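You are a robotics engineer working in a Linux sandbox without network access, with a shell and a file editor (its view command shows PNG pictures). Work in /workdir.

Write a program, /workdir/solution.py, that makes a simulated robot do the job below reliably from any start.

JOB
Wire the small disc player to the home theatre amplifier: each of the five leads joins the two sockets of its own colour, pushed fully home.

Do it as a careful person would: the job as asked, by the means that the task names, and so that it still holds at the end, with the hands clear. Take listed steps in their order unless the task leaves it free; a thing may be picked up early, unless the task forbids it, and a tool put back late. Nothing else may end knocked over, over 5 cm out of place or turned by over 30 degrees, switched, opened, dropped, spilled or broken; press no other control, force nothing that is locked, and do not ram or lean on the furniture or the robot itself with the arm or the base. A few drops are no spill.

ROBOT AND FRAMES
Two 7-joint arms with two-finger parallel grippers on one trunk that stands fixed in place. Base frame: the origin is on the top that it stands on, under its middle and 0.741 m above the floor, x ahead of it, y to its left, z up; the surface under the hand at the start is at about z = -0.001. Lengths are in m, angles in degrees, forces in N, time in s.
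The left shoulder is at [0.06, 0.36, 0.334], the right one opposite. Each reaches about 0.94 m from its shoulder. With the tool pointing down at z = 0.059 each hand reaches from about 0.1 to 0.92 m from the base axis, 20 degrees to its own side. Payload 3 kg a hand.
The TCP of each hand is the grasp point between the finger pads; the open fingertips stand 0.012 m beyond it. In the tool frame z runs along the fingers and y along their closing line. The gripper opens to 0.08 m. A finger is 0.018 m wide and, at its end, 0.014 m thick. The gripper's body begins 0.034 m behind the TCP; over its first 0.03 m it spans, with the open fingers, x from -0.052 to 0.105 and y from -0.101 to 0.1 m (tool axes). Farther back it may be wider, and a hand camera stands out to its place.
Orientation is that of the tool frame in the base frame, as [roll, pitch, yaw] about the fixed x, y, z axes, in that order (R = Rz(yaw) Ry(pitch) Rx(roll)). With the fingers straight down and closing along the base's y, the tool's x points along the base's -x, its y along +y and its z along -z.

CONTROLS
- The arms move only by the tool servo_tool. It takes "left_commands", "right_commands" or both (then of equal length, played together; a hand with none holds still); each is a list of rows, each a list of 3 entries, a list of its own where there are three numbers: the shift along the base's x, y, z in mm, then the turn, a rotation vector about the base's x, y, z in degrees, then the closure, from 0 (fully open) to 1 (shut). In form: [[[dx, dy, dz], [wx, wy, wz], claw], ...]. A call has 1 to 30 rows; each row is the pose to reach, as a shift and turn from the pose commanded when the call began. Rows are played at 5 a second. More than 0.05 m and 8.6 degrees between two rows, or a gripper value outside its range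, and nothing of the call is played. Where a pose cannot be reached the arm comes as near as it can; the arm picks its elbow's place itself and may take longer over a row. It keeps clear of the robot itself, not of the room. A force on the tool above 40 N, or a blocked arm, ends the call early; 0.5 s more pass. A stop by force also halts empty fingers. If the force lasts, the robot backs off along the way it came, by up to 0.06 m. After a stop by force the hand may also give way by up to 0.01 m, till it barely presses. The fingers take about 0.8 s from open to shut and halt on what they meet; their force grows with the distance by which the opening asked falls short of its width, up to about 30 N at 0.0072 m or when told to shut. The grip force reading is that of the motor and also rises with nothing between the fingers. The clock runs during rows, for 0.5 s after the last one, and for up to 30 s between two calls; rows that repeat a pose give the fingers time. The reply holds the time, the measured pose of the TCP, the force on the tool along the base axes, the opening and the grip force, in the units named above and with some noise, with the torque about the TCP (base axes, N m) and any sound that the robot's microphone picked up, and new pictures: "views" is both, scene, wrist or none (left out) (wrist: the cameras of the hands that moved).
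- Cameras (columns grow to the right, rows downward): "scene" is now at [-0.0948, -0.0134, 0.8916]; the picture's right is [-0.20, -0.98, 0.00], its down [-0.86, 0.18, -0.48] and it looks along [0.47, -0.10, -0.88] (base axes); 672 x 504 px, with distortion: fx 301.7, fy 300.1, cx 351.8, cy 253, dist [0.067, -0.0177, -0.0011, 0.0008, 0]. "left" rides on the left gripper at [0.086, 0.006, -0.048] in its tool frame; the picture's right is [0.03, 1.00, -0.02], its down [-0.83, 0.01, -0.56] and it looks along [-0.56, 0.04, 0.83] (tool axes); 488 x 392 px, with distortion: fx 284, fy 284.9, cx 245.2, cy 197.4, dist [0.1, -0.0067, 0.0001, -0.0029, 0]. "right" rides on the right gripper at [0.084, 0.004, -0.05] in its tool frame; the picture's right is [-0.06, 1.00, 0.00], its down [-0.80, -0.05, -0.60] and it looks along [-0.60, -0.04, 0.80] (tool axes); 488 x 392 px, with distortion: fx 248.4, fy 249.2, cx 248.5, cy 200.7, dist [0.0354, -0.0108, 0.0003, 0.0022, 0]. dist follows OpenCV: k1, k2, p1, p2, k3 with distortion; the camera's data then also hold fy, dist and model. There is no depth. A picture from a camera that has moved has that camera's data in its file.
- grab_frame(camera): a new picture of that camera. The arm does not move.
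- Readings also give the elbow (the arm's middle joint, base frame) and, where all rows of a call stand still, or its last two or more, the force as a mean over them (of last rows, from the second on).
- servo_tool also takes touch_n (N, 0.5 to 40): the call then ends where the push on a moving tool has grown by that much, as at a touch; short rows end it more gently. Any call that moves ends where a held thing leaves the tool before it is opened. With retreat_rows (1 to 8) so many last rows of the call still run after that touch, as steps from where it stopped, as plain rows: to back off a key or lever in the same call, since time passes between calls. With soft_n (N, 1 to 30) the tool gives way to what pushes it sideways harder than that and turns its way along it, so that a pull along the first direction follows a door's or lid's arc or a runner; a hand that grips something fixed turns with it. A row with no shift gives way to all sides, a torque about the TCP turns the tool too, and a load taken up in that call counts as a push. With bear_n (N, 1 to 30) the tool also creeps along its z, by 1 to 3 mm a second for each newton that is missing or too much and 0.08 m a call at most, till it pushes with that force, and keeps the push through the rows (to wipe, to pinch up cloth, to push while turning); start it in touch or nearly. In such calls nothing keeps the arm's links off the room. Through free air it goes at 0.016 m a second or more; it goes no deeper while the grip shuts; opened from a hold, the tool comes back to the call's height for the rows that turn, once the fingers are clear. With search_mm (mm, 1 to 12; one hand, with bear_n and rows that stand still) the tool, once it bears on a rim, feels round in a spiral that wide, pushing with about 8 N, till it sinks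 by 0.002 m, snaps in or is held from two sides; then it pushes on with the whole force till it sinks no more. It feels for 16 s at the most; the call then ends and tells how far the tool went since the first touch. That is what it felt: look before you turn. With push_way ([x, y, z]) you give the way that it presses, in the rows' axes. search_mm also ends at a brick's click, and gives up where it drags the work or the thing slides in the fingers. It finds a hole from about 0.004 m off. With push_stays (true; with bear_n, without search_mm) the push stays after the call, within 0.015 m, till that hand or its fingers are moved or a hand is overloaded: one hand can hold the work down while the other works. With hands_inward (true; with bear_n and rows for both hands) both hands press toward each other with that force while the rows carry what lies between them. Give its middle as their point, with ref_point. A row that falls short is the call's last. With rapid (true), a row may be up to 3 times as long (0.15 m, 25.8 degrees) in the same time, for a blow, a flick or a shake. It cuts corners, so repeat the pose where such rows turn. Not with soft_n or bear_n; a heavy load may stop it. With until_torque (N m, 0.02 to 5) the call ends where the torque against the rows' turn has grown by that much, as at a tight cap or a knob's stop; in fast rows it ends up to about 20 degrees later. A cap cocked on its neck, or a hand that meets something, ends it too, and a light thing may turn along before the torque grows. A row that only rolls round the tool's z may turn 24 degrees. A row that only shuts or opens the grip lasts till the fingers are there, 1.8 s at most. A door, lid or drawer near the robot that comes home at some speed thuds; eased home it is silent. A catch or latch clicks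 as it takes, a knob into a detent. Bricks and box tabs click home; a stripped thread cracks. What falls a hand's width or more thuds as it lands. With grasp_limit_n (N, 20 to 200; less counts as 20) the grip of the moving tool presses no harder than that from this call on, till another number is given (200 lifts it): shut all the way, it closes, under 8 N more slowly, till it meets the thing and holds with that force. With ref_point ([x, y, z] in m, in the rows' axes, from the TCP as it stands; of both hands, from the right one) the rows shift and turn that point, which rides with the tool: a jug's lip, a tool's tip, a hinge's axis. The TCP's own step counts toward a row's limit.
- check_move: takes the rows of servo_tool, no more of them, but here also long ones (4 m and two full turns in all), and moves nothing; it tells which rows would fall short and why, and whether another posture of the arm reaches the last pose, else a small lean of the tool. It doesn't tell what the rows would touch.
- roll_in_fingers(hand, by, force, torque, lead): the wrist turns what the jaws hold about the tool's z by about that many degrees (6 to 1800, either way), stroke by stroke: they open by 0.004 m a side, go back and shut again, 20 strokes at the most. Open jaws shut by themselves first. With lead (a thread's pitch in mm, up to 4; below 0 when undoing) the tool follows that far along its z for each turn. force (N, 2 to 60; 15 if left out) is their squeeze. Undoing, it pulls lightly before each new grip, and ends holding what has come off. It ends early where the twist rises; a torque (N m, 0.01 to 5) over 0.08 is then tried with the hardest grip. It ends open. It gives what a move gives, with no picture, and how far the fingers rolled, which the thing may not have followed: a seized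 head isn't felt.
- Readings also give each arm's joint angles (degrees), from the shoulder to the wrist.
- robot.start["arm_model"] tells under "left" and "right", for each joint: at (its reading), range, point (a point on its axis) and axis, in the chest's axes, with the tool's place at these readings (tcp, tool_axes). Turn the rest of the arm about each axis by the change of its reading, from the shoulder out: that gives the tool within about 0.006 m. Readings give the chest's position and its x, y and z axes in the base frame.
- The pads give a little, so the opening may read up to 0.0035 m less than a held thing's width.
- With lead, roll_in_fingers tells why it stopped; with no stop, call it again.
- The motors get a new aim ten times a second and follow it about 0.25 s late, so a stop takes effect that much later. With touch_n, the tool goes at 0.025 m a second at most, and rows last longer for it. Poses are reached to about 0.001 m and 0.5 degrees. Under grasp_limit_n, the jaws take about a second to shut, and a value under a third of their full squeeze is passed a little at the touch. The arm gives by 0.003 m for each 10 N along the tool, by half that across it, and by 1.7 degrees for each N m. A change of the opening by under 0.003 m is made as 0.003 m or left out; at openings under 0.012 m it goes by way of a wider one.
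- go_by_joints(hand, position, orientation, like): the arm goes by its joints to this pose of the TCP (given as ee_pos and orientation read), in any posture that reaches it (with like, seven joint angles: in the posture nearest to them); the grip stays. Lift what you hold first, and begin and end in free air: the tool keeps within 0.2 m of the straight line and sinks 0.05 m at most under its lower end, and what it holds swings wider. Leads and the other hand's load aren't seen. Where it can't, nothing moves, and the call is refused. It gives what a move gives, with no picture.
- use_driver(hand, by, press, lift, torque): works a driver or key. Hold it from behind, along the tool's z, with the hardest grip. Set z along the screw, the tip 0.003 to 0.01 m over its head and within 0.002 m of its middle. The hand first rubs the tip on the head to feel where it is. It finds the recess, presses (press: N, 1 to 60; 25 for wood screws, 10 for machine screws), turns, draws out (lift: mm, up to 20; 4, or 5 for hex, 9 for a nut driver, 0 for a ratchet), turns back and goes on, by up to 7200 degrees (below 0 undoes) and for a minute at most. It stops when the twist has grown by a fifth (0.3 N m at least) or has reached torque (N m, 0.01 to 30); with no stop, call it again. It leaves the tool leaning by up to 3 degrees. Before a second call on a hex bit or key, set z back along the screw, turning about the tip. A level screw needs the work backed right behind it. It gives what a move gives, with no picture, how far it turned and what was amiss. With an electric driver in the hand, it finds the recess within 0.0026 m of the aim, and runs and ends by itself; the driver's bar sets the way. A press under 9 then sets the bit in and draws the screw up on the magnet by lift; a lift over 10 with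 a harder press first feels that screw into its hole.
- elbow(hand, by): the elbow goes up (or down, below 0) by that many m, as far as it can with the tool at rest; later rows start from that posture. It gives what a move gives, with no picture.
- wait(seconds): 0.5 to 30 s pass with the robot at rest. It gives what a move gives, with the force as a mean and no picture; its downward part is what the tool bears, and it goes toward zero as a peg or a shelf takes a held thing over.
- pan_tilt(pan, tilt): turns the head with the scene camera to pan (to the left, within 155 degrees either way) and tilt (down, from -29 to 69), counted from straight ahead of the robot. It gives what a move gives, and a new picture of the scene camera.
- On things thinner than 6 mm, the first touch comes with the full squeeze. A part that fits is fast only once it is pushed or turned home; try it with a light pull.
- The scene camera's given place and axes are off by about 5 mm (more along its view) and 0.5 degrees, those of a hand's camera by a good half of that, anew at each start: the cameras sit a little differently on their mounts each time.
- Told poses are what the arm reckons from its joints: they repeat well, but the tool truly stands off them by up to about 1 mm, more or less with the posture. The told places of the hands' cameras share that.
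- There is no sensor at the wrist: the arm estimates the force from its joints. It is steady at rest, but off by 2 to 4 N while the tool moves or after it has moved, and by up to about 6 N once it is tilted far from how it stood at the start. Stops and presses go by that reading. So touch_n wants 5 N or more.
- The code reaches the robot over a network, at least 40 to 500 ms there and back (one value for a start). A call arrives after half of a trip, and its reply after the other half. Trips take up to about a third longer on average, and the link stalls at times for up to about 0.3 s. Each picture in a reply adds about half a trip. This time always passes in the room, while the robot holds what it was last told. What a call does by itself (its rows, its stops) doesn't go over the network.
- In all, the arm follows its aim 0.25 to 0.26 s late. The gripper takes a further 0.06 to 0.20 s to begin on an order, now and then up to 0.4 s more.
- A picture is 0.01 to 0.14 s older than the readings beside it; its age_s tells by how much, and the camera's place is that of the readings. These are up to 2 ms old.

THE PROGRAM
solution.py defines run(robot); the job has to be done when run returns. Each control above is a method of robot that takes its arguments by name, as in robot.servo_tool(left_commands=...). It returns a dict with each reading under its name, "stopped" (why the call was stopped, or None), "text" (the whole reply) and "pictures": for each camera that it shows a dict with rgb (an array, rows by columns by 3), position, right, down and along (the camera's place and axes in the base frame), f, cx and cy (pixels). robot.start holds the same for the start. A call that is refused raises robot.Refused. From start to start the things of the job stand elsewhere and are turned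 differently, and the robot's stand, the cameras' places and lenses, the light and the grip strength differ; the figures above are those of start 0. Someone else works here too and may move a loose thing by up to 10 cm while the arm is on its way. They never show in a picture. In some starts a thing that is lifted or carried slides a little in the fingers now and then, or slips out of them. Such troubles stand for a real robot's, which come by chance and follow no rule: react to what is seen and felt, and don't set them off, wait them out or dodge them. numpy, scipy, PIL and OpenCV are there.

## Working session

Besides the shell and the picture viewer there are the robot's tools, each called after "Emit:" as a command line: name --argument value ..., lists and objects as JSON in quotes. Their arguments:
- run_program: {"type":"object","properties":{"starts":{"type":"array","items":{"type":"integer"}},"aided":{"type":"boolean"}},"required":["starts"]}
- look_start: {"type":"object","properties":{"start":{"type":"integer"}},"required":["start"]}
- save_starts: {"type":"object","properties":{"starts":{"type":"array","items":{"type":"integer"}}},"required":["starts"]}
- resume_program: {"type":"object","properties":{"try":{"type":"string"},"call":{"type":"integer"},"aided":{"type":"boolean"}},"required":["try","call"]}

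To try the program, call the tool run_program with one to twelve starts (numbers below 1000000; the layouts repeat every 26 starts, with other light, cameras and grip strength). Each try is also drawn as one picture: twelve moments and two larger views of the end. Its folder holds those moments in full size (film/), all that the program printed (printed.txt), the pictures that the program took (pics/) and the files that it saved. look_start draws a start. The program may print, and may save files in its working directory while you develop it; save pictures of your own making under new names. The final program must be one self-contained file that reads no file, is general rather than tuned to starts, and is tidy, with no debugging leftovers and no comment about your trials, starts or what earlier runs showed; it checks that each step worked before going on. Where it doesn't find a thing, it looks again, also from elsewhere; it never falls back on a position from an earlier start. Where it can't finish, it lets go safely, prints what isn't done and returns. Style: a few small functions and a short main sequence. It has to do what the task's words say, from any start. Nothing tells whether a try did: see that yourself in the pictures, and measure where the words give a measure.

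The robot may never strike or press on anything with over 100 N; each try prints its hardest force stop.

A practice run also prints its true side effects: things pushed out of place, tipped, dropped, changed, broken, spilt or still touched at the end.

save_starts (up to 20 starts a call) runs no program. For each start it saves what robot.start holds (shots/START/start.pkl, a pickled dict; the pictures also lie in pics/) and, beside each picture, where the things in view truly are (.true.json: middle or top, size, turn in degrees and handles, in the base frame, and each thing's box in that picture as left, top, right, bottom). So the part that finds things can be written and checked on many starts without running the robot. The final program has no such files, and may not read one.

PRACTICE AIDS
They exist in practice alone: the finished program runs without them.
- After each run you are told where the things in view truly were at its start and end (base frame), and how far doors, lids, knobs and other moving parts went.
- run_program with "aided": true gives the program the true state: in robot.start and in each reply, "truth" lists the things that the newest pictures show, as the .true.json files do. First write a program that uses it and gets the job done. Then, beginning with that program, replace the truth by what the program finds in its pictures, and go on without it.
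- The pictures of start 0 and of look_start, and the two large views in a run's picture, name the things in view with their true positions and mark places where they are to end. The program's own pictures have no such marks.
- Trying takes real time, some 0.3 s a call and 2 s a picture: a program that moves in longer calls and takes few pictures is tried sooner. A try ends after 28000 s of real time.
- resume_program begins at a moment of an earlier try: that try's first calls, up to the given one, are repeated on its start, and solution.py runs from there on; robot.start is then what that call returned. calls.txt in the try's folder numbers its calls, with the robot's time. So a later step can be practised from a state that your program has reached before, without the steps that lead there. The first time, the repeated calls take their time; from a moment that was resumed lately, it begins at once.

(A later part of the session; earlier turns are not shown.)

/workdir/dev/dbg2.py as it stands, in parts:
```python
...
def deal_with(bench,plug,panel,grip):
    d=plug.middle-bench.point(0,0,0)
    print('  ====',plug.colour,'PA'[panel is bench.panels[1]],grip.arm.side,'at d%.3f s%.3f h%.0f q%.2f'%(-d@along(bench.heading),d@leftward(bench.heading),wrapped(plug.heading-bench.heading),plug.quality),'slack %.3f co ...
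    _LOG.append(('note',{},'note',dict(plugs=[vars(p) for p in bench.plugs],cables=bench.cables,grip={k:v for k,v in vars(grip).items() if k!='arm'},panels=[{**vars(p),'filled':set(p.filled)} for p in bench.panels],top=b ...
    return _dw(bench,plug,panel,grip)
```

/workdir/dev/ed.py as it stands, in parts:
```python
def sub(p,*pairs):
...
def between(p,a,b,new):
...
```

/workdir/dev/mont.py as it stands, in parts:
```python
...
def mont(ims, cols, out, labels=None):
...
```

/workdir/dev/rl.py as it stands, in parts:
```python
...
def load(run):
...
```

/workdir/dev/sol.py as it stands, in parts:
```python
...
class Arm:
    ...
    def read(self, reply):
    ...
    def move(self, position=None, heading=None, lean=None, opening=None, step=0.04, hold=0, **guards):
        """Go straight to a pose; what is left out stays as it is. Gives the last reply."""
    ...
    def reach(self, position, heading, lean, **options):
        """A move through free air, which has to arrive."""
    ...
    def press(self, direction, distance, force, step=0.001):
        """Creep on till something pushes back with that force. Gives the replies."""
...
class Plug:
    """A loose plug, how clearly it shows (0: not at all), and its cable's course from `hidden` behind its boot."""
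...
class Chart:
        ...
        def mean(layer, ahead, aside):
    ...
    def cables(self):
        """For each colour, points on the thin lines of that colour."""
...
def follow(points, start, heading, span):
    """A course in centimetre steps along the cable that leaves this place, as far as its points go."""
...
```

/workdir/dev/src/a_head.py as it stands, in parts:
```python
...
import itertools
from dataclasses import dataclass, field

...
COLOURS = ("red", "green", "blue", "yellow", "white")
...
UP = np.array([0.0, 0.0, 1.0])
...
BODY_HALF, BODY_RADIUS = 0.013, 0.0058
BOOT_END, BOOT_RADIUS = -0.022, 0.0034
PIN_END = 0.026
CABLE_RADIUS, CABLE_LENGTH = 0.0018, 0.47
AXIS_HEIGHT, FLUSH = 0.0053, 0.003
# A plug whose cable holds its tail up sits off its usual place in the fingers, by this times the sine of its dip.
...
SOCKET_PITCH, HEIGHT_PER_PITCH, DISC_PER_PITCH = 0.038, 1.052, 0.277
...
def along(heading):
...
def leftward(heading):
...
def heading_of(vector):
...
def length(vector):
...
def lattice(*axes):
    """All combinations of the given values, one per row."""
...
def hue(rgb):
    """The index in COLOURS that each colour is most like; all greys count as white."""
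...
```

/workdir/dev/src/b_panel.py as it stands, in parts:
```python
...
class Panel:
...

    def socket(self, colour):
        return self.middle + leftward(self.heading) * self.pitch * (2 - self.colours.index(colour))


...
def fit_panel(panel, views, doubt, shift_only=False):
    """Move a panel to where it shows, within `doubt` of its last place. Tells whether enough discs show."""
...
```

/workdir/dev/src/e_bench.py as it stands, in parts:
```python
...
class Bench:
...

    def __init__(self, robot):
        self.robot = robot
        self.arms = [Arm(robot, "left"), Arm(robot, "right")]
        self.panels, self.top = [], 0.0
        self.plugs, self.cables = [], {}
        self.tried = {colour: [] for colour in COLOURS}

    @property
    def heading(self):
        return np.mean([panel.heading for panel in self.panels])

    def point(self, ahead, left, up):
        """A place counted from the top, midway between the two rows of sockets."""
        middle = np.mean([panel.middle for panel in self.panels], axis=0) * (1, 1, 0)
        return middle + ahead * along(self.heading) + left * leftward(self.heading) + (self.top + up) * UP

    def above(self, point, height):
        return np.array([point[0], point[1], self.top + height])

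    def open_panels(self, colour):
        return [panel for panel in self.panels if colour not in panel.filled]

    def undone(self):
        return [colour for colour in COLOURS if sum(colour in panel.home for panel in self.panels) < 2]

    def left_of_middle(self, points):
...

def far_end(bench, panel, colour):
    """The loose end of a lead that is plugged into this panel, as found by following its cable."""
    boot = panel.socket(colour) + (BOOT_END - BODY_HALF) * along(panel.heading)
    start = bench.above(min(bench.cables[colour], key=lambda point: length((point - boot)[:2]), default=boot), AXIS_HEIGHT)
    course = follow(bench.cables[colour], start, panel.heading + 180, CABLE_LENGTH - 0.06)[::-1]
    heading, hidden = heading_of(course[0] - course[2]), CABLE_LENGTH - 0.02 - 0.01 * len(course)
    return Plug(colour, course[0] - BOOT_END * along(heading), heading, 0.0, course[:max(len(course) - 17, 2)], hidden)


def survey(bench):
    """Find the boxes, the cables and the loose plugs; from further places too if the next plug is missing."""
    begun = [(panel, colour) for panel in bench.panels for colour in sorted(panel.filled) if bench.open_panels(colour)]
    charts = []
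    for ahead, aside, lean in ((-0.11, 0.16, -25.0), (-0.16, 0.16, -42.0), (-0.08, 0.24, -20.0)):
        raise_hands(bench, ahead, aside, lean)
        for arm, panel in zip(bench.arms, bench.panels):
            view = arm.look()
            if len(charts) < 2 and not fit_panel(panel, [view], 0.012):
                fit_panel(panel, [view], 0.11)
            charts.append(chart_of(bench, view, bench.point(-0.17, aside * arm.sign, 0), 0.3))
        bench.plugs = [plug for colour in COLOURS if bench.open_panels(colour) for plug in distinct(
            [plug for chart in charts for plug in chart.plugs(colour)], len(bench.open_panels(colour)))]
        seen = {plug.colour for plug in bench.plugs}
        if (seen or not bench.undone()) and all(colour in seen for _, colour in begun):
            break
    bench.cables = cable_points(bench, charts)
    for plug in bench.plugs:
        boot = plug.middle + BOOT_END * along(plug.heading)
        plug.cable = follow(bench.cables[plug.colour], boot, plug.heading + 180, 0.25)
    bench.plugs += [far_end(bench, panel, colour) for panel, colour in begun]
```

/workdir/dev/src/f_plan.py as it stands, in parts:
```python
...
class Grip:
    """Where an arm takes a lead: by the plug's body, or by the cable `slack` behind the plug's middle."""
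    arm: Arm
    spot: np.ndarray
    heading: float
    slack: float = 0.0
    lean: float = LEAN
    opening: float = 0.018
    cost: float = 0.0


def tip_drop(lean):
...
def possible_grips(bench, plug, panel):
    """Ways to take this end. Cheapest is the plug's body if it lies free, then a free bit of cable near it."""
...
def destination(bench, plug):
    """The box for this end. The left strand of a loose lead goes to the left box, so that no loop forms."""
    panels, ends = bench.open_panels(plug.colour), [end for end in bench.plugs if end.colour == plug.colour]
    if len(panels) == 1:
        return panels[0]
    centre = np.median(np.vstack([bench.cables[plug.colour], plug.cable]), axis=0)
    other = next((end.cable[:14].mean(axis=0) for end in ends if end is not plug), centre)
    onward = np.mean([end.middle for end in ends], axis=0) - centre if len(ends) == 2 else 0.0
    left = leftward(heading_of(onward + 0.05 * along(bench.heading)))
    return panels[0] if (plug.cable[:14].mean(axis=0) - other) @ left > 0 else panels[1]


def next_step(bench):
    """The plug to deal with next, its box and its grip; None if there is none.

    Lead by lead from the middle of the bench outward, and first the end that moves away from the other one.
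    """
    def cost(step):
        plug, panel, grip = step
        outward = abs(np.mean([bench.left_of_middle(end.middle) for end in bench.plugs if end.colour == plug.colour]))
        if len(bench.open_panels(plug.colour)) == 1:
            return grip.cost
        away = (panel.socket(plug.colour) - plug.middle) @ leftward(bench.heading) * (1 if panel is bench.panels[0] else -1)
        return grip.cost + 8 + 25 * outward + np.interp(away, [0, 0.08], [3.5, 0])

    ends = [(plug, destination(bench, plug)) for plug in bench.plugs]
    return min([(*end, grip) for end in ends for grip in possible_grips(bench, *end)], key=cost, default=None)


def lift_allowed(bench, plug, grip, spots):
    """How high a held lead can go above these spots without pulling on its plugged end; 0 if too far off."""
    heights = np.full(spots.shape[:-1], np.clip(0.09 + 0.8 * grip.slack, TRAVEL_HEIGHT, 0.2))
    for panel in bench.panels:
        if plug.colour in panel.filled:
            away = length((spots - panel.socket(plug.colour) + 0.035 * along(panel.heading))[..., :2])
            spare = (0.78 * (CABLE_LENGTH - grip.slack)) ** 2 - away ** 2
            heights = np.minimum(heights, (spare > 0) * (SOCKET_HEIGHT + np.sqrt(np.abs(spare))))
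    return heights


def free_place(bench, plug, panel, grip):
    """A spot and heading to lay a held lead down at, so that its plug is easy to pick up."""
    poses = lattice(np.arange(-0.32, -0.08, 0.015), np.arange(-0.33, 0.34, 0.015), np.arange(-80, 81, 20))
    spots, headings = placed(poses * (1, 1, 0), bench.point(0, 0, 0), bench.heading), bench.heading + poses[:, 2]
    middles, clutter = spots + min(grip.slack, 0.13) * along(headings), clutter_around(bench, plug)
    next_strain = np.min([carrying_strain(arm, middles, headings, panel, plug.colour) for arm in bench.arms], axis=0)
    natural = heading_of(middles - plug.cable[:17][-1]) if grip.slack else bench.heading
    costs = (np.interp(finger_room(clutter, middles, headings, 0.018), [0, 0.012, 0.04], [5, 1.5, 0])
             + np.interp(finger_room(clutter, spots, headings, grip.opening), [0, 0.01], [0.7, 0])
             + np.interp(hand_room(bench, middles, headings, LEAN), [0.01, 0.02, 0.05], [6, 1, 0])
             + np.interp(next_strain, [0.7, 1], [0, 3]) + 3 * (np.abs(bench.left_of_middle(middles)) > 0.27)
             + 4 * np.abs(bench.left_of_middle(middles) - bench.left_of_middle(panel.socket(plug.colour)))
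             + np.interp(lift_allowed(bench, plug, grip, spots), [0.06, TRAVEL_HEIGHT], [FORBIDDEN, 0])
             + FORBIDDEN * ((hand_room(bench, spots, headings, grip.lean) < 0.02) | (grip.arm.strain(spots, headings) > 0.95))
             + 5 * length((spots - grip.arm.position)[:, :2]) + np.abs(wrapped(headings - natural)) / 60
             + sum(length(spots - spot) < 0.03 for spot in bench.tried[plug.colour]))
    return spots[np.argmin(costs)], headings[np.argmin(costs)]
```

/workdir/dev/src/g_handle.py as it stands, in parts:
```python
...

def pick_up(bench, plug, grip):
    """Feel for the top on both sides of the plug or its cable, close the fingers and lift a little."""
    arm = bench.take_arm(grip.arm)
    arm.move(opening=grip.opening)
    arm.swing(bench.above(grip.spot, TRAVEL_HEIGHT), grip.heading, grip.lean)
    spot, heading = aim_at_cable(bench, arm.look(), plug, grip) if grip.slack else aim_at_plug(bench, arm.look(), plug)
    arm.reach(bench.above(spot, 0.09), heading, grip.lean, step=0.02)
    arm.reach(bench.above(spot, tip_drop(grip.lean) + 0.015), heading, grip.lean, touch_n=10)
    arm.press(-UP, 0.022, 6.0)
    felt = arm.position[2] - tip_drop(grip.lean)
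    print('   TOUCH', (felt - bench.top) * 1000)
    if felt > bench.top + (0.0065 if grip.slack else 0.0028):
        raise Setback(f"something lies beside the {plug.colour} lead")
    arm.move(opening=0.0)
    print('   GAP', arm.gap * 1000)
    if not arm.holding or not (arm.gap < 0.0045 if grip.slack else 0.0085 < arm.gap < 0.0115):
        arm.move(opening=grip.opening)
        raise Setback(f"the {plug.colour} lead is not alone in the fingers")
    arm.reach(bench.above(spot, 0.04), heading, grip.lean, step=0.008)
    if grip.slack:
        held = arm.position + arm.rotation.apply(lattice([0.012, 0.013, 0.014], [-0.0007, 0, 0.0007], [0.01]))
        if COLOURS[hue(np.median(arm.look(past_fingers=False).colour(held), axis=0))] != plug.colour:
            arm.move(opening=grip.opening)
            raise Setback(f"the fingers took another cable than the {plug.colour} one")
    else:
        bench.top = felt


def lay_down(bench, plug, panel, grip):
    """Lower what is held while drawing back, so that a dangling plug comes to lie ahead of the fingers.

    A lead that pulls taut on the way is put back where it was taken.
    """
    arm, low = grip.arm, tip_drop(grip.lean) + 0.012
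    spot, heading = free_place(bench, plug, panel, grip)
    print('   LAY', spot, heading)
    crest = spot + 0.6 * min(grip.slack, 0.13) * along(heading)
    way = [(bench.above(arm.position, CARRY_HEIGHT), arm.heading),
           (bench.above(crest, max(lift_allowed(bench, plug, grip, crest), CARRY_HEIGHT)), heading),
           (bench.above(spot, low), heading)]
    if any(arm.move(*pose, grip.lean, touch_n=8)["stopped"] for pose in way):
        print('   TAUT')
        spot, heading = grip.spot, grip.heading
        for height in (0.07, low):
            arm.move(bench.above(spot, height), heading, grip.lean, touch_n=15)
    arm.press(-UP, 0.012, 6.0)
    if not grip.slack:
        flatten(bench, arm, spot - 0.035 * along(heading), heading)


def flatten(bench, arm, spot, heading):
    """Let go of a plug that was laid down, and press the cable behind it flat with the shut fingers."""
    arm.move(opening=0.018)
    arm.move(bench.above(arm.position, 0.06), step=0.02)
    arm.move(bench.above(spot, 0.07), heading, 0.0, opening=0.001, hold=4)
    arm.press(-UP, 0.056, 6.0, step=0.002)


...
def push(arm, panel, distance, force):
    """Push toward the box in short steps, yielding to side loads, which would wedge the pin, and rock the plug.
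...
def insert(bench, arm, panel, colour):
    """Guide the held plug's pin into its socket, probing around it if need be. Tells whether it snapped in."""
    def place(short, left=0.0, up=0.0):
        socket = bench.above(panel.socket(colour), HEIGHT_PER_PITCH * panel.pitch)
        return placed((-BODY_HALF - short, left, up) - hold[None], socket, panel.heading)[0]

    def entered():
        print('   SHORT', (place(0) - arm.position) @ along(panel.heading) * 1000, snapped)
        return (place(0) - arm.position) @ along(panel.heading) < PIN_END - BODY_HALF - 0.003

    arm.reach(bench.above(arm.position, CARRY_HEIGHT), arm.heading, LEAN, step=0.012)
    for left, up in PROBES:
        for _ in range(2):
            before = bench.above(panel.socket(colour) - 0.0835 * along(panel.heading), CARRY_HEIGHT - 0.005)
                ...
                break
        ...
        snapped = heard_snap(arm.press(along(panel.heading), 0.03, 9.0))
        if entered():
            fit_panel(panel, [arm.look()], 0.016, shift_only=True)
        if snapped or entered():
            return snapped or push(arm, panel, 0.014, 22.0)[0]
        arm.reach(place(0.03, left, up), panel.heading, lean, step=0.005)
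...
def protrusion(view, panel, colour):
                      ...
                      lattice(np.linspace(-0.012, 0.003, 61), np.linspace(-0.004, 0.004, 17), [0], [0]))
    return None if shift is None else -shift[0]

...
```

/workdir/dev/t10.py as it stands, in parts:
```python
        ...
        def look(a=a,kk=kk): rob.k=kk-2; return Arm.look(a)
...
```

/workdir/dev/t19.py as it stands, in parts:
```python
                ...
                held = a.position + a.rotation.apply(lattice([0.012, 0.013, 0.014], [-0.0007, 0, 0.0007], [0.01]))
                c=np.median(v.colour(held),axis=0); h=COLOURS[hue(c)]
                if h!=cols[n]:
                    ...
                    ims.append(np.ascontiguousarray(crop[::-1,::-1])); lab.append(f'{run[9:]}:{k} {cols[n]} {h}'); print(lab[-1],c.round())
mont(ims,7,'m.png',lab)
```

```bash
cd /workdir/dev && python3 pv.py 5 2 170,320,20,190 031_start78:38,71 031_start27:892,606 031_start29:310,573,470 031_start30:769 031_start33:172,38; grep -B3 -A3 '^#646 ' ../runs/031_start32/log.txt | cut -c1-200; grep -c thud ../runs/02[34]_*/log.txt ../runs/031*/log.txt
```

```text
   AIM 0.4443025072730494
#644 pick_up/reach servo l t854.3 p[0.259, 0.027, 0.0909] o[180.0, 0.0, 110.3] F[-0.2, 0.4, 1.8] g0.0124  
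#645 pick_up/reach servo l t857.4 p[0.2593, 0.0273, 0.0273] o[180.0, 0.1, 110.2] F[1.8, -0.1, 2.0] g0.0124  
#646 pick_up/press servo l t861.6 p[0.2595, 0.0271, 0.0123] o[180.0, 0.0, 110.2] F[-0.6, 2.0, 1.4] g0.0124  stopped in row 19 (left hand): the force on the tool passed its limit at 40 N (the readings 
   TOUCH -0.17915422429103273
#647 pick_up servo l t862.6 p[0.2596, 0.0271, 0.0122] o[180.0, 0.0, 110.2] F[-0.5, 2.0, 1.4] g0.0021  
   GAP 2.1
../runs/023_start10/log.txt:0
../runs/023_start11/log.txt:0
../runs/023_start13/log.txt:1
../runs/023_start2/log.txt:0
../runs/023_start20/log.txt:0
../runs/023_start9/log.txt:1
../runs/024_start13/log.txt:0
../runs/024_start16/log.txt:0
../runs/024_start18/log.txt:0
../runs/024_start20/log.txt:0
../runs/024_start21/log.txt:0
../runs/024_start22/log.txt:0
../runs/031_start27/log.txt:1
../runs/031_start29/log.txt:0
../runs/031_start30/log.txt:0
../runs/031_start32/log.txt:0
../runs/031_start33/log.txt:0
../runs/031_start34/log.txt:1
../runs/031_start38/log.txt:1
../runs/031_start78/log.txt:1
```

View /workdir/dev/m.png

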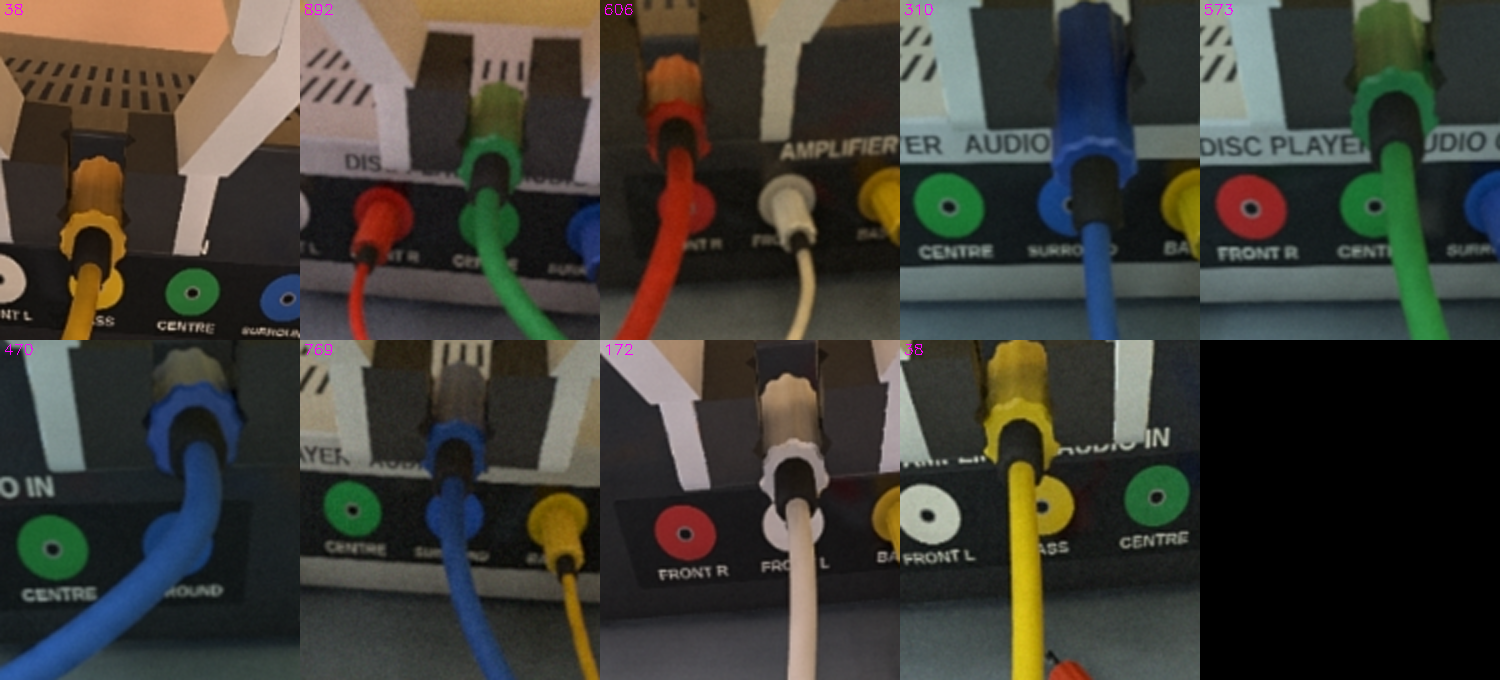

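```bash
cd /workdir/dev && for r in 023_start13 023_start9 031_start27 031_start38 031_start78; do echo $r; grep -B6 thud ../runs/$r/log.txt | grep -E '^#' | sed -E 's/stopped.*//; s/ o\[[^]]*\]//' | cut -c1-130; done
```

```text
023_start13
#675 lay_down servo r t1009.5 p[0.3199, 0.1041, 0.1938] F[-0.8, 1.9, 1.6] g0.0022  
#676 lay_down servo r t1017.8 p[0.2459, 0.127, 0.018] F[-1.0, 1.5, 0.7] g0.0026  
#677 lay_down/press servo r t1020.7 p[0.2464, 0.1269, 0.0057] F[2.2, 1.1, 1.4] g0.0026  
#678 let_go servo r t1021.7 p[0.2461, 0.1269, 0.0057] F[0.5, 1.5, 1.2] g0.0134  
#679 let_go servo r t1023.6 p[0.2346, 0.1306, 0.1184] F[0.3, -0.9, 0.5] g0.0134  
#680 let_go servo r t1025.0 p[0.2346, 0.1307, 0.1181] F[0.2, -1.0, 0.4] g0.08  
#681 survey/raise_hands/swing go_by r t1027.0 p[0.3311, -0.1199, 0.2544] F[1.4, 1.1, 0.0] g0.08 thud 
023_start9
#109 lay_down servo r t182.8 p[0.3404, -0.0289, 0.1387] F[-1.0, 0.0, -0.5] g0.0021  
#110 lay_down servo r t188.3 p[0.3043, -0.0223, 0.0233] F[0.6, 0.4, 0.6] g0.0021  
#111 lay_down/press servo r t191.4 p[0.3045, -0.0216, 0.0114] F[-1.1, 0.1, 0.0] g0.0021  
#112 let_go servo r t192.5 p[0.3045, -0.0217, 0.0114] F[-1.2, -0.2, 0.0] g0.0131  
#113 let_go servo r t194.4 p[0.292, -0.0195, 0.1238] F[0.1, -1.5, -0.1] g0.0131  
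#114 let_go servo r t195.9 p[0.2923, -0.0195, 0.1234] F[-0.1, -1.3, 0.1] g0.0796  
#115 survey/raise_hands/swing go_by r t197.9 p[0.3372, -0.161, 0.2589] F[-0.8, -0.4, -1.0] g0.0796 thud 
031_start27
#897 lay_down/flatten servo r t1344.4 p[0.2754, 0.1374, 0.006] F[1.8, 1.7, 0.0] g0.0179  
#898 lay_down/flatten servo r t1345.6 p[0.2757, 0.137, 0.0527] F[2.0, 0.3, -1.6] g0.0179  
#899 lay_down/flatten servo r t1347.7 p[0.2403, 0.1311, 0.0617] F[1.4, -0.6, -0.9] g0.0098  
#900 lay_down/flatten/press servo r t1353.1 p[0.2411, 0.1314, 0.0145] F[1.9, 1.5, 1.3] g0.0098  
#901 lay_down/flatten/press servo r t1354.6 p[0.241, 0.1313, 0.0107] F[1.3, 1.5, 1.2] g0.0098  
#902 let_go servo r t1356.5 p[0.229, 0.1288, 0.1171] F[3.7, -1.1, -2.4] g0.0098  
#903 let_go servo r t1357.9 p[0.2287, 0.1291, 0.117] F[3.4, -0.6, -2.2] g0.0798 thud 
031_start38
#335 survey/raise_hands/swing go_by r t506.4 p[0.2946, -0.175, 0.2604] F[-2.3, 0.7, 0.2] g0.0795  
#336 survey/look servo l t507.4 p[0.3371, 0.1422, 0.2599] F[-1.5, 2.1, 2.0] g0.0799  
#337 grab_frame left
#338 survey/look servo r t508.7 p[0.2948, -0.175, 0.2603] F[-2.3, 0.7, 0.2] g0.0795  
#339 grab_frame right
#341 pick_up/take_arm/park/swing go_by l t514.0 p[0.5427, 0.1415, 0.5839] F[-3.4, 0.4, -1.0] g0.0799 thud 
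031_start78
#43 lay_down/flatten servo l t70.4 p[0.3364, -0.2143, 0.0147] F[-0.2, -1.6, 0.0] g0.0175  
#44 lay_down/flatten servo l t71.7 p[0.3366, -0.2142, 0.0572] F[-0.2, -0.4, -0.9] g0.0175  
#45 lay_down/flatten servo l t73.6 p[0.3012, -0.2113, 0.069] F[0.8, -0.7, -0.1] g0.0097  
#46 lay_down/flatten/press servo l t79.1 p[0.3011, -0.2112, 0.0226] F[-0.3, 0.4, 0.3] g0.0097  
#47 lay_down/flatten/press servo l t80.8 p[0.3018, -0.2115, 0.0183] F[0.8, -0.8, 0.3] g0.0097  
#48 let_go servo l t82.7 p[0.289, -0.2101, 0.125] F[0.1, -0.2, -0.2] g0.0097  
#49 let_go servo l t84.2 p[0.2889, -0.2102, 0.1246] F[0.1, -0.1, -0.2] g0.08 thud 
```

```bash
cd /workdir/dev && python3 pv.py 2 1.5 - 031_start38:331,337; grep -E 'flatten' ../runs/0[23]*/log.txt | grep -v press | awk '{print $1,$NF,$(NF-1)}' | sed -E 's/..runs.//; s/.log.txt//; s/ [-0-9.]*\]//' | paste - - - 
```

```text
.022_start5:#64 g0.0183	.022_start5:#65 g0.0183	.022_start5:#66 g0.0
.023_start10:#581 g0.018	.023_start10:#582 g0.018	.023_start10:#583 g0.0
.023_start11:#213 g0.0178	.023_start11:#214 g0.0178	.023_start11:#215 g0.0
.023_start13:#478 g0.0182	.023_start13:#479 g0.0182	.023_start13:#480 g0.0
.023_start13:#762 g0.0182	.023_start13:#763 g0.0182	.023_start13:#764 g0.0
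.023_start13:#1080 g0.0182	.023_start13:#1081 g0.0182	.023_start13:#1082 g0.0
.031_start27:#308 g0.0179	.031_start27:#309 g0.0179	.031_start27:#310 g0.0
.031_start27:#897 g0.0179	.031_start27:#898 g0.0179	.031_start27:#899 g0.0098
.031_start29:#315 g0.0181	.031_start29:#316 g0.0181	.031_start29:#317 g0.0
.031_start29:#578 g0.0181	.031_start29:#579 g0.0181	.031_start29:#580 g0.0
.031_start30:#774 g0.0177	.031_start30:#775 g0.0177	.031_start30:#776 g0.0
.031_start33:#177 g0.018	.031_start33:#178 g0.018	.031_start33:#179 g0.0
.031_start34:#725 g0.0177	.031_start34:#726 g0.0177	.031_start34:#727 g0.0
.031_start78:#43 g0.0175	.031_start78:#44 g0.0175	.031_start78:#45 g0.0097
.031_start78:#777 g0.0175	.031_start78:#778 g0.0175	.031_start78:#779 g0.0
```

View /workdir/dev/m.png

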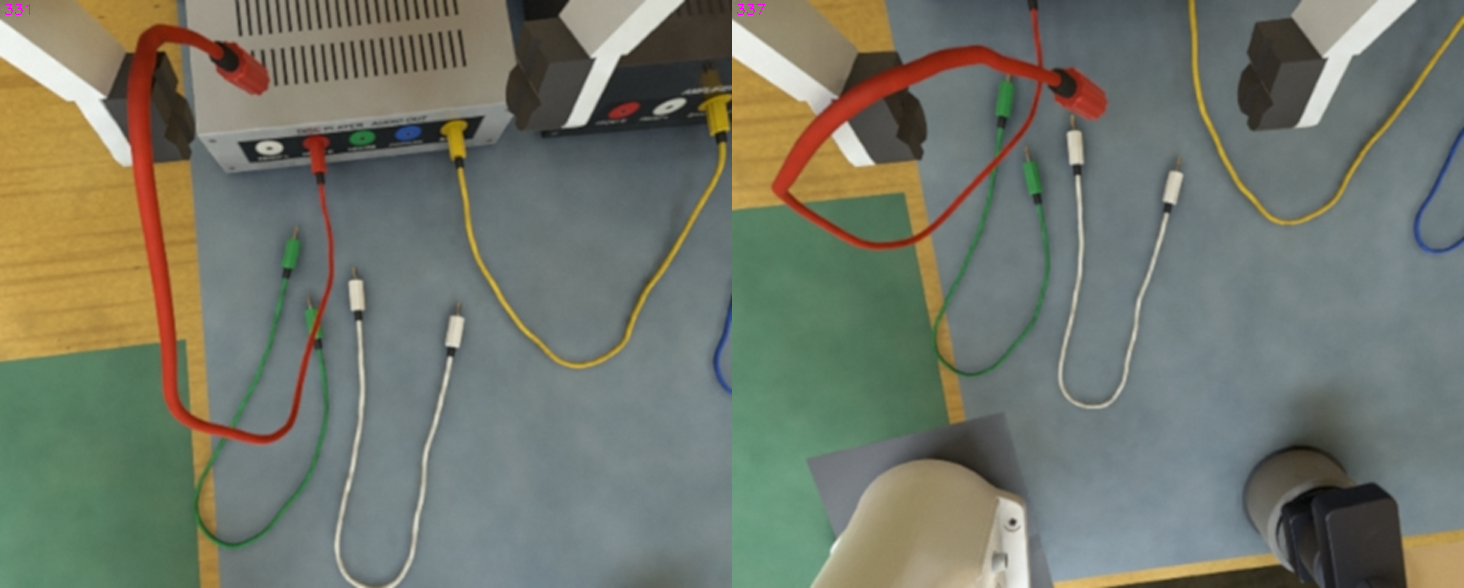

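```bash
cd /workdir/dev && cp -r src src_031 && python3 - <<'EOF'
from ed import *
between('src/f_plan.py','def next_step(bench):','def lift_allowed(','''def turn_of(bench, colour):
    """Leads are done one by one from the middle of the bench outward; one that keeps failing has to wait."""
    tries = len(bench.tried[colour])
    outward = abs(np.mean([bench.left_of_middle(end.middle) for end in bench.ends(colour)]))
    return tries // 6, not tries and len(bench.open_panels(colour)) == 2, outward


def upset(bench, panel, colour, loose_end):
    """How badly a lead's loose end would be crossed, and how badly dragged, by plugging the other into this box."""
    way = panel.socket(colour) - loose_end
    apart = way @ leftward(bench.heading) * (1 if panel is bench.panels[0] else -1)
    return np.interp(apart, [0.01, 0.07], [6, 0]), np.interp(length(way), [0.3, 0.36], [0, 5])


def next_step(bench):
    """The plug to deal with next, its box and its grip; None if there is none.

    Where neither end of a lead can go in first without upsetting the other, one is laid halfway to its socket.
    """
    for colour in sorted({plug.colour for plug in bench.plugs}, key=lambda colour: turn_of(bench, colour)):
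        ends, upsets = bench.ends(colour), np.zeros((2, 2))
        panels = [destination(bench, end) for end in ends]
        if len(ends) == len(bench.open_panels(colour)) == 2:
            upsets = np.array([upset(bench, panel, colour, end.middle) for panel, end in zip(panels, ends[::-1])])
        halfway = upsets.sum(axis=1).min() > 1.5 and len(bench.tried[colour]) < 3
        steps = [(grip.cost + crossing + (0 if halfway else dragging), end, panel, replace(grip, halfway=halfway))
                 for end, panel, (crossing, dragging) in zip(ends, panels, upsets)
                 for grip in possible_grips(bench, end, panel)]
        if steps:
            return min(steps, key=lambda step: step[0])[1:]
    return None


''')
sub('src/f_plan.py',("    cost: float = 0.0\n","    cost: float = 0.0\n    halfway: bool = False\n"),
("    panels, ends = bench.open_panels(plug.colour), [end for end in bench.plugs if end.colour == plug.colour]","    panels, ends = bench.open_panels(plug.colour), bench.ends(plug.colour)"),
("    natural = heading_of(middles - plug.cable[:17][-1]) if grip.slack else bench.heading\n","    natural = heading_of(middles - plug.cable[:17][-1])\n"),
("    return spots[np.argmin(costs)], headings[np.argmin(costs)]","""    if grip.halfway:
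        costs += sum(upset(bench, bench.panels[panel is bench.panels[0]], plug.colour, middles))
    return spots[np.argmin(costs)], headings[np.argmin(costs)]"""))
sub('src/a_head.py',("import dataclass, field","import dataclass, field, replace"))
sub('src/e_bench.py',("    def undone(self):","""    def ends(self, colour):
        return [plug for plug in self.plugs if plug.colour == colour]

    def undone(self):"""))
between('src/e_bench.py','def far_end(','def survey(','''def far_end(bench, panel, colour):
    """The loose end of a lead that is plugged into this panel, as found by following its cable.

    The course from the loose plug is cut short where it has strayed onto the plugged half of the cable.
    """
    boot = panel.socket(colour) + (BOOT_END - BODY_HALF) * along(panel.heading)
    start = min(bench.cables[colour], key=lambda point: length((point - boot)[:2]), default=boot)
    course = follow(bench.cables[colour], bench.above(start, AXIS_HEIGHT), panel.heading + 180, CABLE_LENGTH - 0.06)
    for plug in bench.ends(colour):
        strayed = [k for k in range(6, len(plug.cable)) if length(course[:32 - k] - plug.cable[k]).min() < 0.008]
        plug.cable = plug.cable[:min(strayed, default=None)]
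    heading, hidden = heading_of(course[-1] - course[-3]), CABLE_LENGTH - 0.02 - 0.01 * len(course)
    loose_part = course[::-1][:max(len(course) - 17, 2)]
    return Plug(colour, course[-1] - BOOT_END * along(heading), heading, 0.0, loose_part, hidden)


''')
sub('src/b_panel.py',("    def socket(self, colour):","""    @property
    def oversize(self):
        \"\"\"By what share this set of things is larger than usual.\"\"\"
        return self.pitch / SOCKET_PITCH - 1

    def socket(self, colour):"""))
sub('src/g_handle.py',
("""        held = arm.position + arm.rotation.apply(lattice([0.012, 0.013, 0.014], [-0.0007, 0, 0.0007], [0.01]))
        if COLOURS[hue(np.median(arm.look(past_fingers=False).colour(held), axis=0))] != plug.colour:
""","""        if held_colour(arm) != plug.colour:
"""),
("def pick_up(",'''def held_colour(arm):
    """The colour of the cable that leaves the shut fingers, judged against their white."""
    view, edge = arm.look(past_fingers=False), arm.gap / 2 + 0.0118
    cable, white = (np.median(view.colour(arm.position + arm.rotation.apply(points)), axis=0)
                    for points in (lattice([0.012, 0.013, 0.014], [-0.0007, 0, 0.0007], [0.01]),
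                                   lattice([0.009], [-edge, edge], [0, 0.003, 0.006])))
    return COLOURS[hue(cable * white.mean() / (white + 1))]


def pick_up('''),
("""    arm.press(-UP, 0.012, 6.0)
    if not grip.slack:
""","""    arm.press(-UP, 0.012, 6.0)
    arm.move(arm.position + 0.001 * UP, opening=0.045, hold=4)
    if not grip.slack:
"""),
('''    """Let go of a plug that was laid down, and press the cable behind it flat with the shut fingers."""
    arm.move(opening=0.018)
''','''    """Press the cable behind a plug that was laid down flat, with the shut fingers."""
'''),
("        if not grip.slack:\n            snapped","        if not (grip.slack or grip.halfway):\n            snapped"),
("    return None if shift is None else -shift[0]","    return None if shift is None else -shift[0] - (BODY_HALF - BOOT_END) * panel.oversize"),
)
between('src/g_handle.py','    def entered():','    arm.reach(bench.above(arm.position, CARRY','''    def depth():
        print('   SHORT', (place(0) - arm.position) @ along(panel.heading) * 1000, snapped)
        on_rim = PIN_END - BODY_HALF + (PIN_END - BOOT_END) * panel.oversize
        return (arm.position - place(on_rim)) @ along(panel.heading)

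''')
sub('src/g_handle.py',("""        if entered():
            fit_panel(panel, [arm.look()], 0.016, shift_only=True)
        if snapped or entered():
""","""        if not snapped and ENTERED / 2 < depth() < 1.5 * ENTERED:
            snapped, _ = push(arm, panel, ENTERED, 10.0)
        if depth() > ENTERED:
            fit_panel(panel, [arm.look()], 0.016, shift_only=True)
        if snapped or depth() > ENTERED:
"""))
sub('src/a_head.py',("AXIS_HEIGHT, FLUSH = 0.0053, 0.003","AXIS_HEIGHT, ENTERED, FLUSH = 0.0053, 0.003, 0.003"))
sub('dbg2.py',("'slack %.3f cost %.1f'%(grip.slack,grip.cost))","'slack %.3f cost %.1f%s'%(grip.slack,grip.cost,'HALF'*bool(grip.halfway)))"))
EOF
./build.sh dbg2.py dbg.py; cat t10.py; cat rl.py
```

```text
# t10.py run k,k,..: redo the survey+plan offline for logged surveys, drawing cable points
import sys,rl,cv2,numpy as np,time
import sol; from sol import *
from mont import mont
sol.raise_hands=lambda b,*a:None
ims=[];lab=[]
for arg in sys.argv[1:]:
  run,ks=arg.split(':'); L=rl.load(run); rob=rl.Fake(L); b=Bench(rob)
  notes=[(k,x[3]) for k,x in enumerate(L) if x[0]=='note']
  for k in map(int,ks.split(',')):
    N=next((x for j,x in notes if j>k),notes[-1][1]); b.panels=[Panel(**p) for p in N['panels']]; b.top=N['top']
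    for a,kk in zip(b.arms,(k-2,k)):
        def look(a=a,kk=kk): rob.k=kk-2; return Arm.look(a)
        a.look=look
    V=[a.look() for a in b.arms]; m0=[p.middle for p in b.panels]
    if run=='017_start1' and k>800: b.panels[0].filled.add('green'); b.panels[1].filled.add('yellow')
    t=time.time(); survey(b); t1=time.time(); b.tried={c:[] for c in COLOURS}; st=next_step(b); st[2].arm.position=st[2].spot; t2=time.time()
    cell=0.0014; c=b.point(0,0,AXIS_HEIGHT); A=np.arange(0.02,-0.34,-cell); B=np.arange(0.37,-0.37,-cell)
    g=placed(lattice(A,B,[0]),c,b.heading).reshape(len(A),len(B),3)
    i=[np.nan_to_num(v.colour(g)) for v in V]; i[0][:,len(B)//2:]=i[1][:,len(B)//2:]; im=np.ascontiguousarray((i[0]*0.7).astype(np.uint8)[:,:,::-1])
    px=lambda P:np.round(np.stack([(0.37-(P-c)@leftward(b.heading))/cell,(0.02-(P-c)@along(b.heading))/cell],-1)).astype(np.int32)
    for col,bgr in zip(COLOURS,((0,0,255),(0,255,0),(255,120,0),(0,255,255),(255,255,255))):
      for x,y in px(b.cables[col]):
        if 0<=y<im.shape[0] and 0<=x<im.shape[1]: im[y:y+2,x:x+2]=bgr
    for p in b.plugs:
        cv2.polylines(im,[px(p.cable)],False,(0,0,0),1)
        cv2.putText(im,"PA"[destination(b,p) is b.panels[1]],tuple(map(int,px(p.middle+0.03*along(p.heading)))),0,0.4,(255,255,255)); gr=min(possible_grips(b,p,destination(b,p)),key=lambda g:g.cost,default=None)
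        if gr is None: continue
        w=gr.opening/2+0.012
        cv2.polylines(im,[px(placed(np.array([[-.008,-w,0],[.01,-w,0],[.01,w,0],[-.008,w,0]]),gr.spot,gr.heading))],True,(255,255,0) if gr.cost<5.5 else (255,0,255),1+(p is st[0]))
        if gr.slack and p is st[0]:
            s,h=free_place(b,p,st[1],gr); cv2.arrowedLine(im,tuple(map(int,px(s))),tuple(map(int,px(s+min(gr.slack,.13)*along(h)))),(0,128,255),2)
    ims.append(im); lab.append(f'{run[9:]}:{k}'); print(k,round(t1-t,2),round(t2-t1,2),st[0].colour,round(st[2].cost,1),[np.round((p.middle-m)*1000,1) for p,m in zip(b.panels,m0)])
mont(ims,3,'m.png',lab)
import pickle,glob,zlib,cv2,numpy as np
def load(run):
    run=run if '/' in run else '/workdir/runs/'+run
    L=pickle.load(open(run+'/log.pkl','rb')); M={}
    for f in glob.glob(run+'/pics/*.png'):
        i=np.ascontiguousarray(cv2.imread(f)[:,:,::-1]); M[zlib.crc32(i.tobytes())]=(i,f)
    for n,kw,r,st in L:
        if isinstance(r,dict):
            for c,p in r['pictures'].items(): p['rgb'],p['file']=M[p['crc']]
    return L
class Fake:
    """replays a logged try"""
    class Refused(Exception): pass
    def __init__(s,L): s.L=L; s.start=L[0][2]; s.k=0
    def __getattr__(s,name):
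        def g(**kw):
            s.k+=1
            if s.k>=len(s.L) or s.L[s.k][0]!=name: raise SystemExit(f'replay diverged at {s.k} {name}')
            r=s.L[s.k][2]
            if isinstance(r,str): raise s.Refused(r)
            return r
        return g
```

```bash
cd /workdir/dev && grep -c halfway sol.py && sed -i 's/if gr.slack and p is st\[0\]:/gr=st[2]\n        if (gr.slack or gr.halfway) and p is st[0]:/' t10.py && sed -i "s/; print(k,round(t1-t,2).*/; print(lab[-1],st[0].colour,round(st[2].cost,1),st[2].halfway,end=' | ')/" t10.py && cat > fresh.py <<'EOF'
# survey indices at which no lead is half wired
import sys,pickle
out=[]
for run in sys.argv[1:]:
    L=pickle.load(open(f'../runs/{run}/log.pkl','rb')); seen=set(); ks=[]
    for k,x in enumerate(L):
        if x[0]=='note':
            a,b=[frozenset(p['filled']) for p in x[3]['panels']]
            if a==b and a not in seen and L[k-1][0]=='grab_frame': seen.add(a); ks.append(k-1)
    out.append(run+':'+','.join(map(str,ks)))
print(' '.join(out))
EOF
python3 t10.py $(python3 fresh.py 024_start18 024_start20 031_start38)
python3 - <<'EOF'
s=open('/workdir/dev/t19.py').read()
s=s.replace("h=COLOURS[hue(c)]","rob.k=k-2; h=held_colour(a)").replace("mont(ims,7,'m.png',lab)","")
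open('/workdir/dev/t19.py','w').write(s)
EOF
echo; python3 t19.py 024_start13 024_start16 024_start18 024_start20 024_start21 024_start22 031_start78 031_start27 031_start29 031_start30 031_start32 031_start33 031_start34 031_start38
```

```text
6
18:21 yellow 0.6 False | 18:96 white 0.5 False | 18:182 red 3.1 True | 18:336 blue 3.3 True | 18:471 green 3.0 True | 20:21 yellow 2.7 False | 20:131 white 2.9 False | 20:244 red 3.1 True | 20:430 green 2.8 False | 20:544 green 2.8 False | 38:21 yellow 0.6 False | 38:155 red 0.8 False | 38:627 white 4.6 False | 38:740 green 0.8 True | 38:869 blue 3.0 True | 
13:368 red yellow [100.  76.   8.]
78:570 blue white [141. 112.  86.]
29:789 green white [ 93. 117.  78.]
34:425 red white [72. 65. 54.]
38:241 red yellow [137. 108.   8.]
38:378 red white [75. 75. 61.]
```

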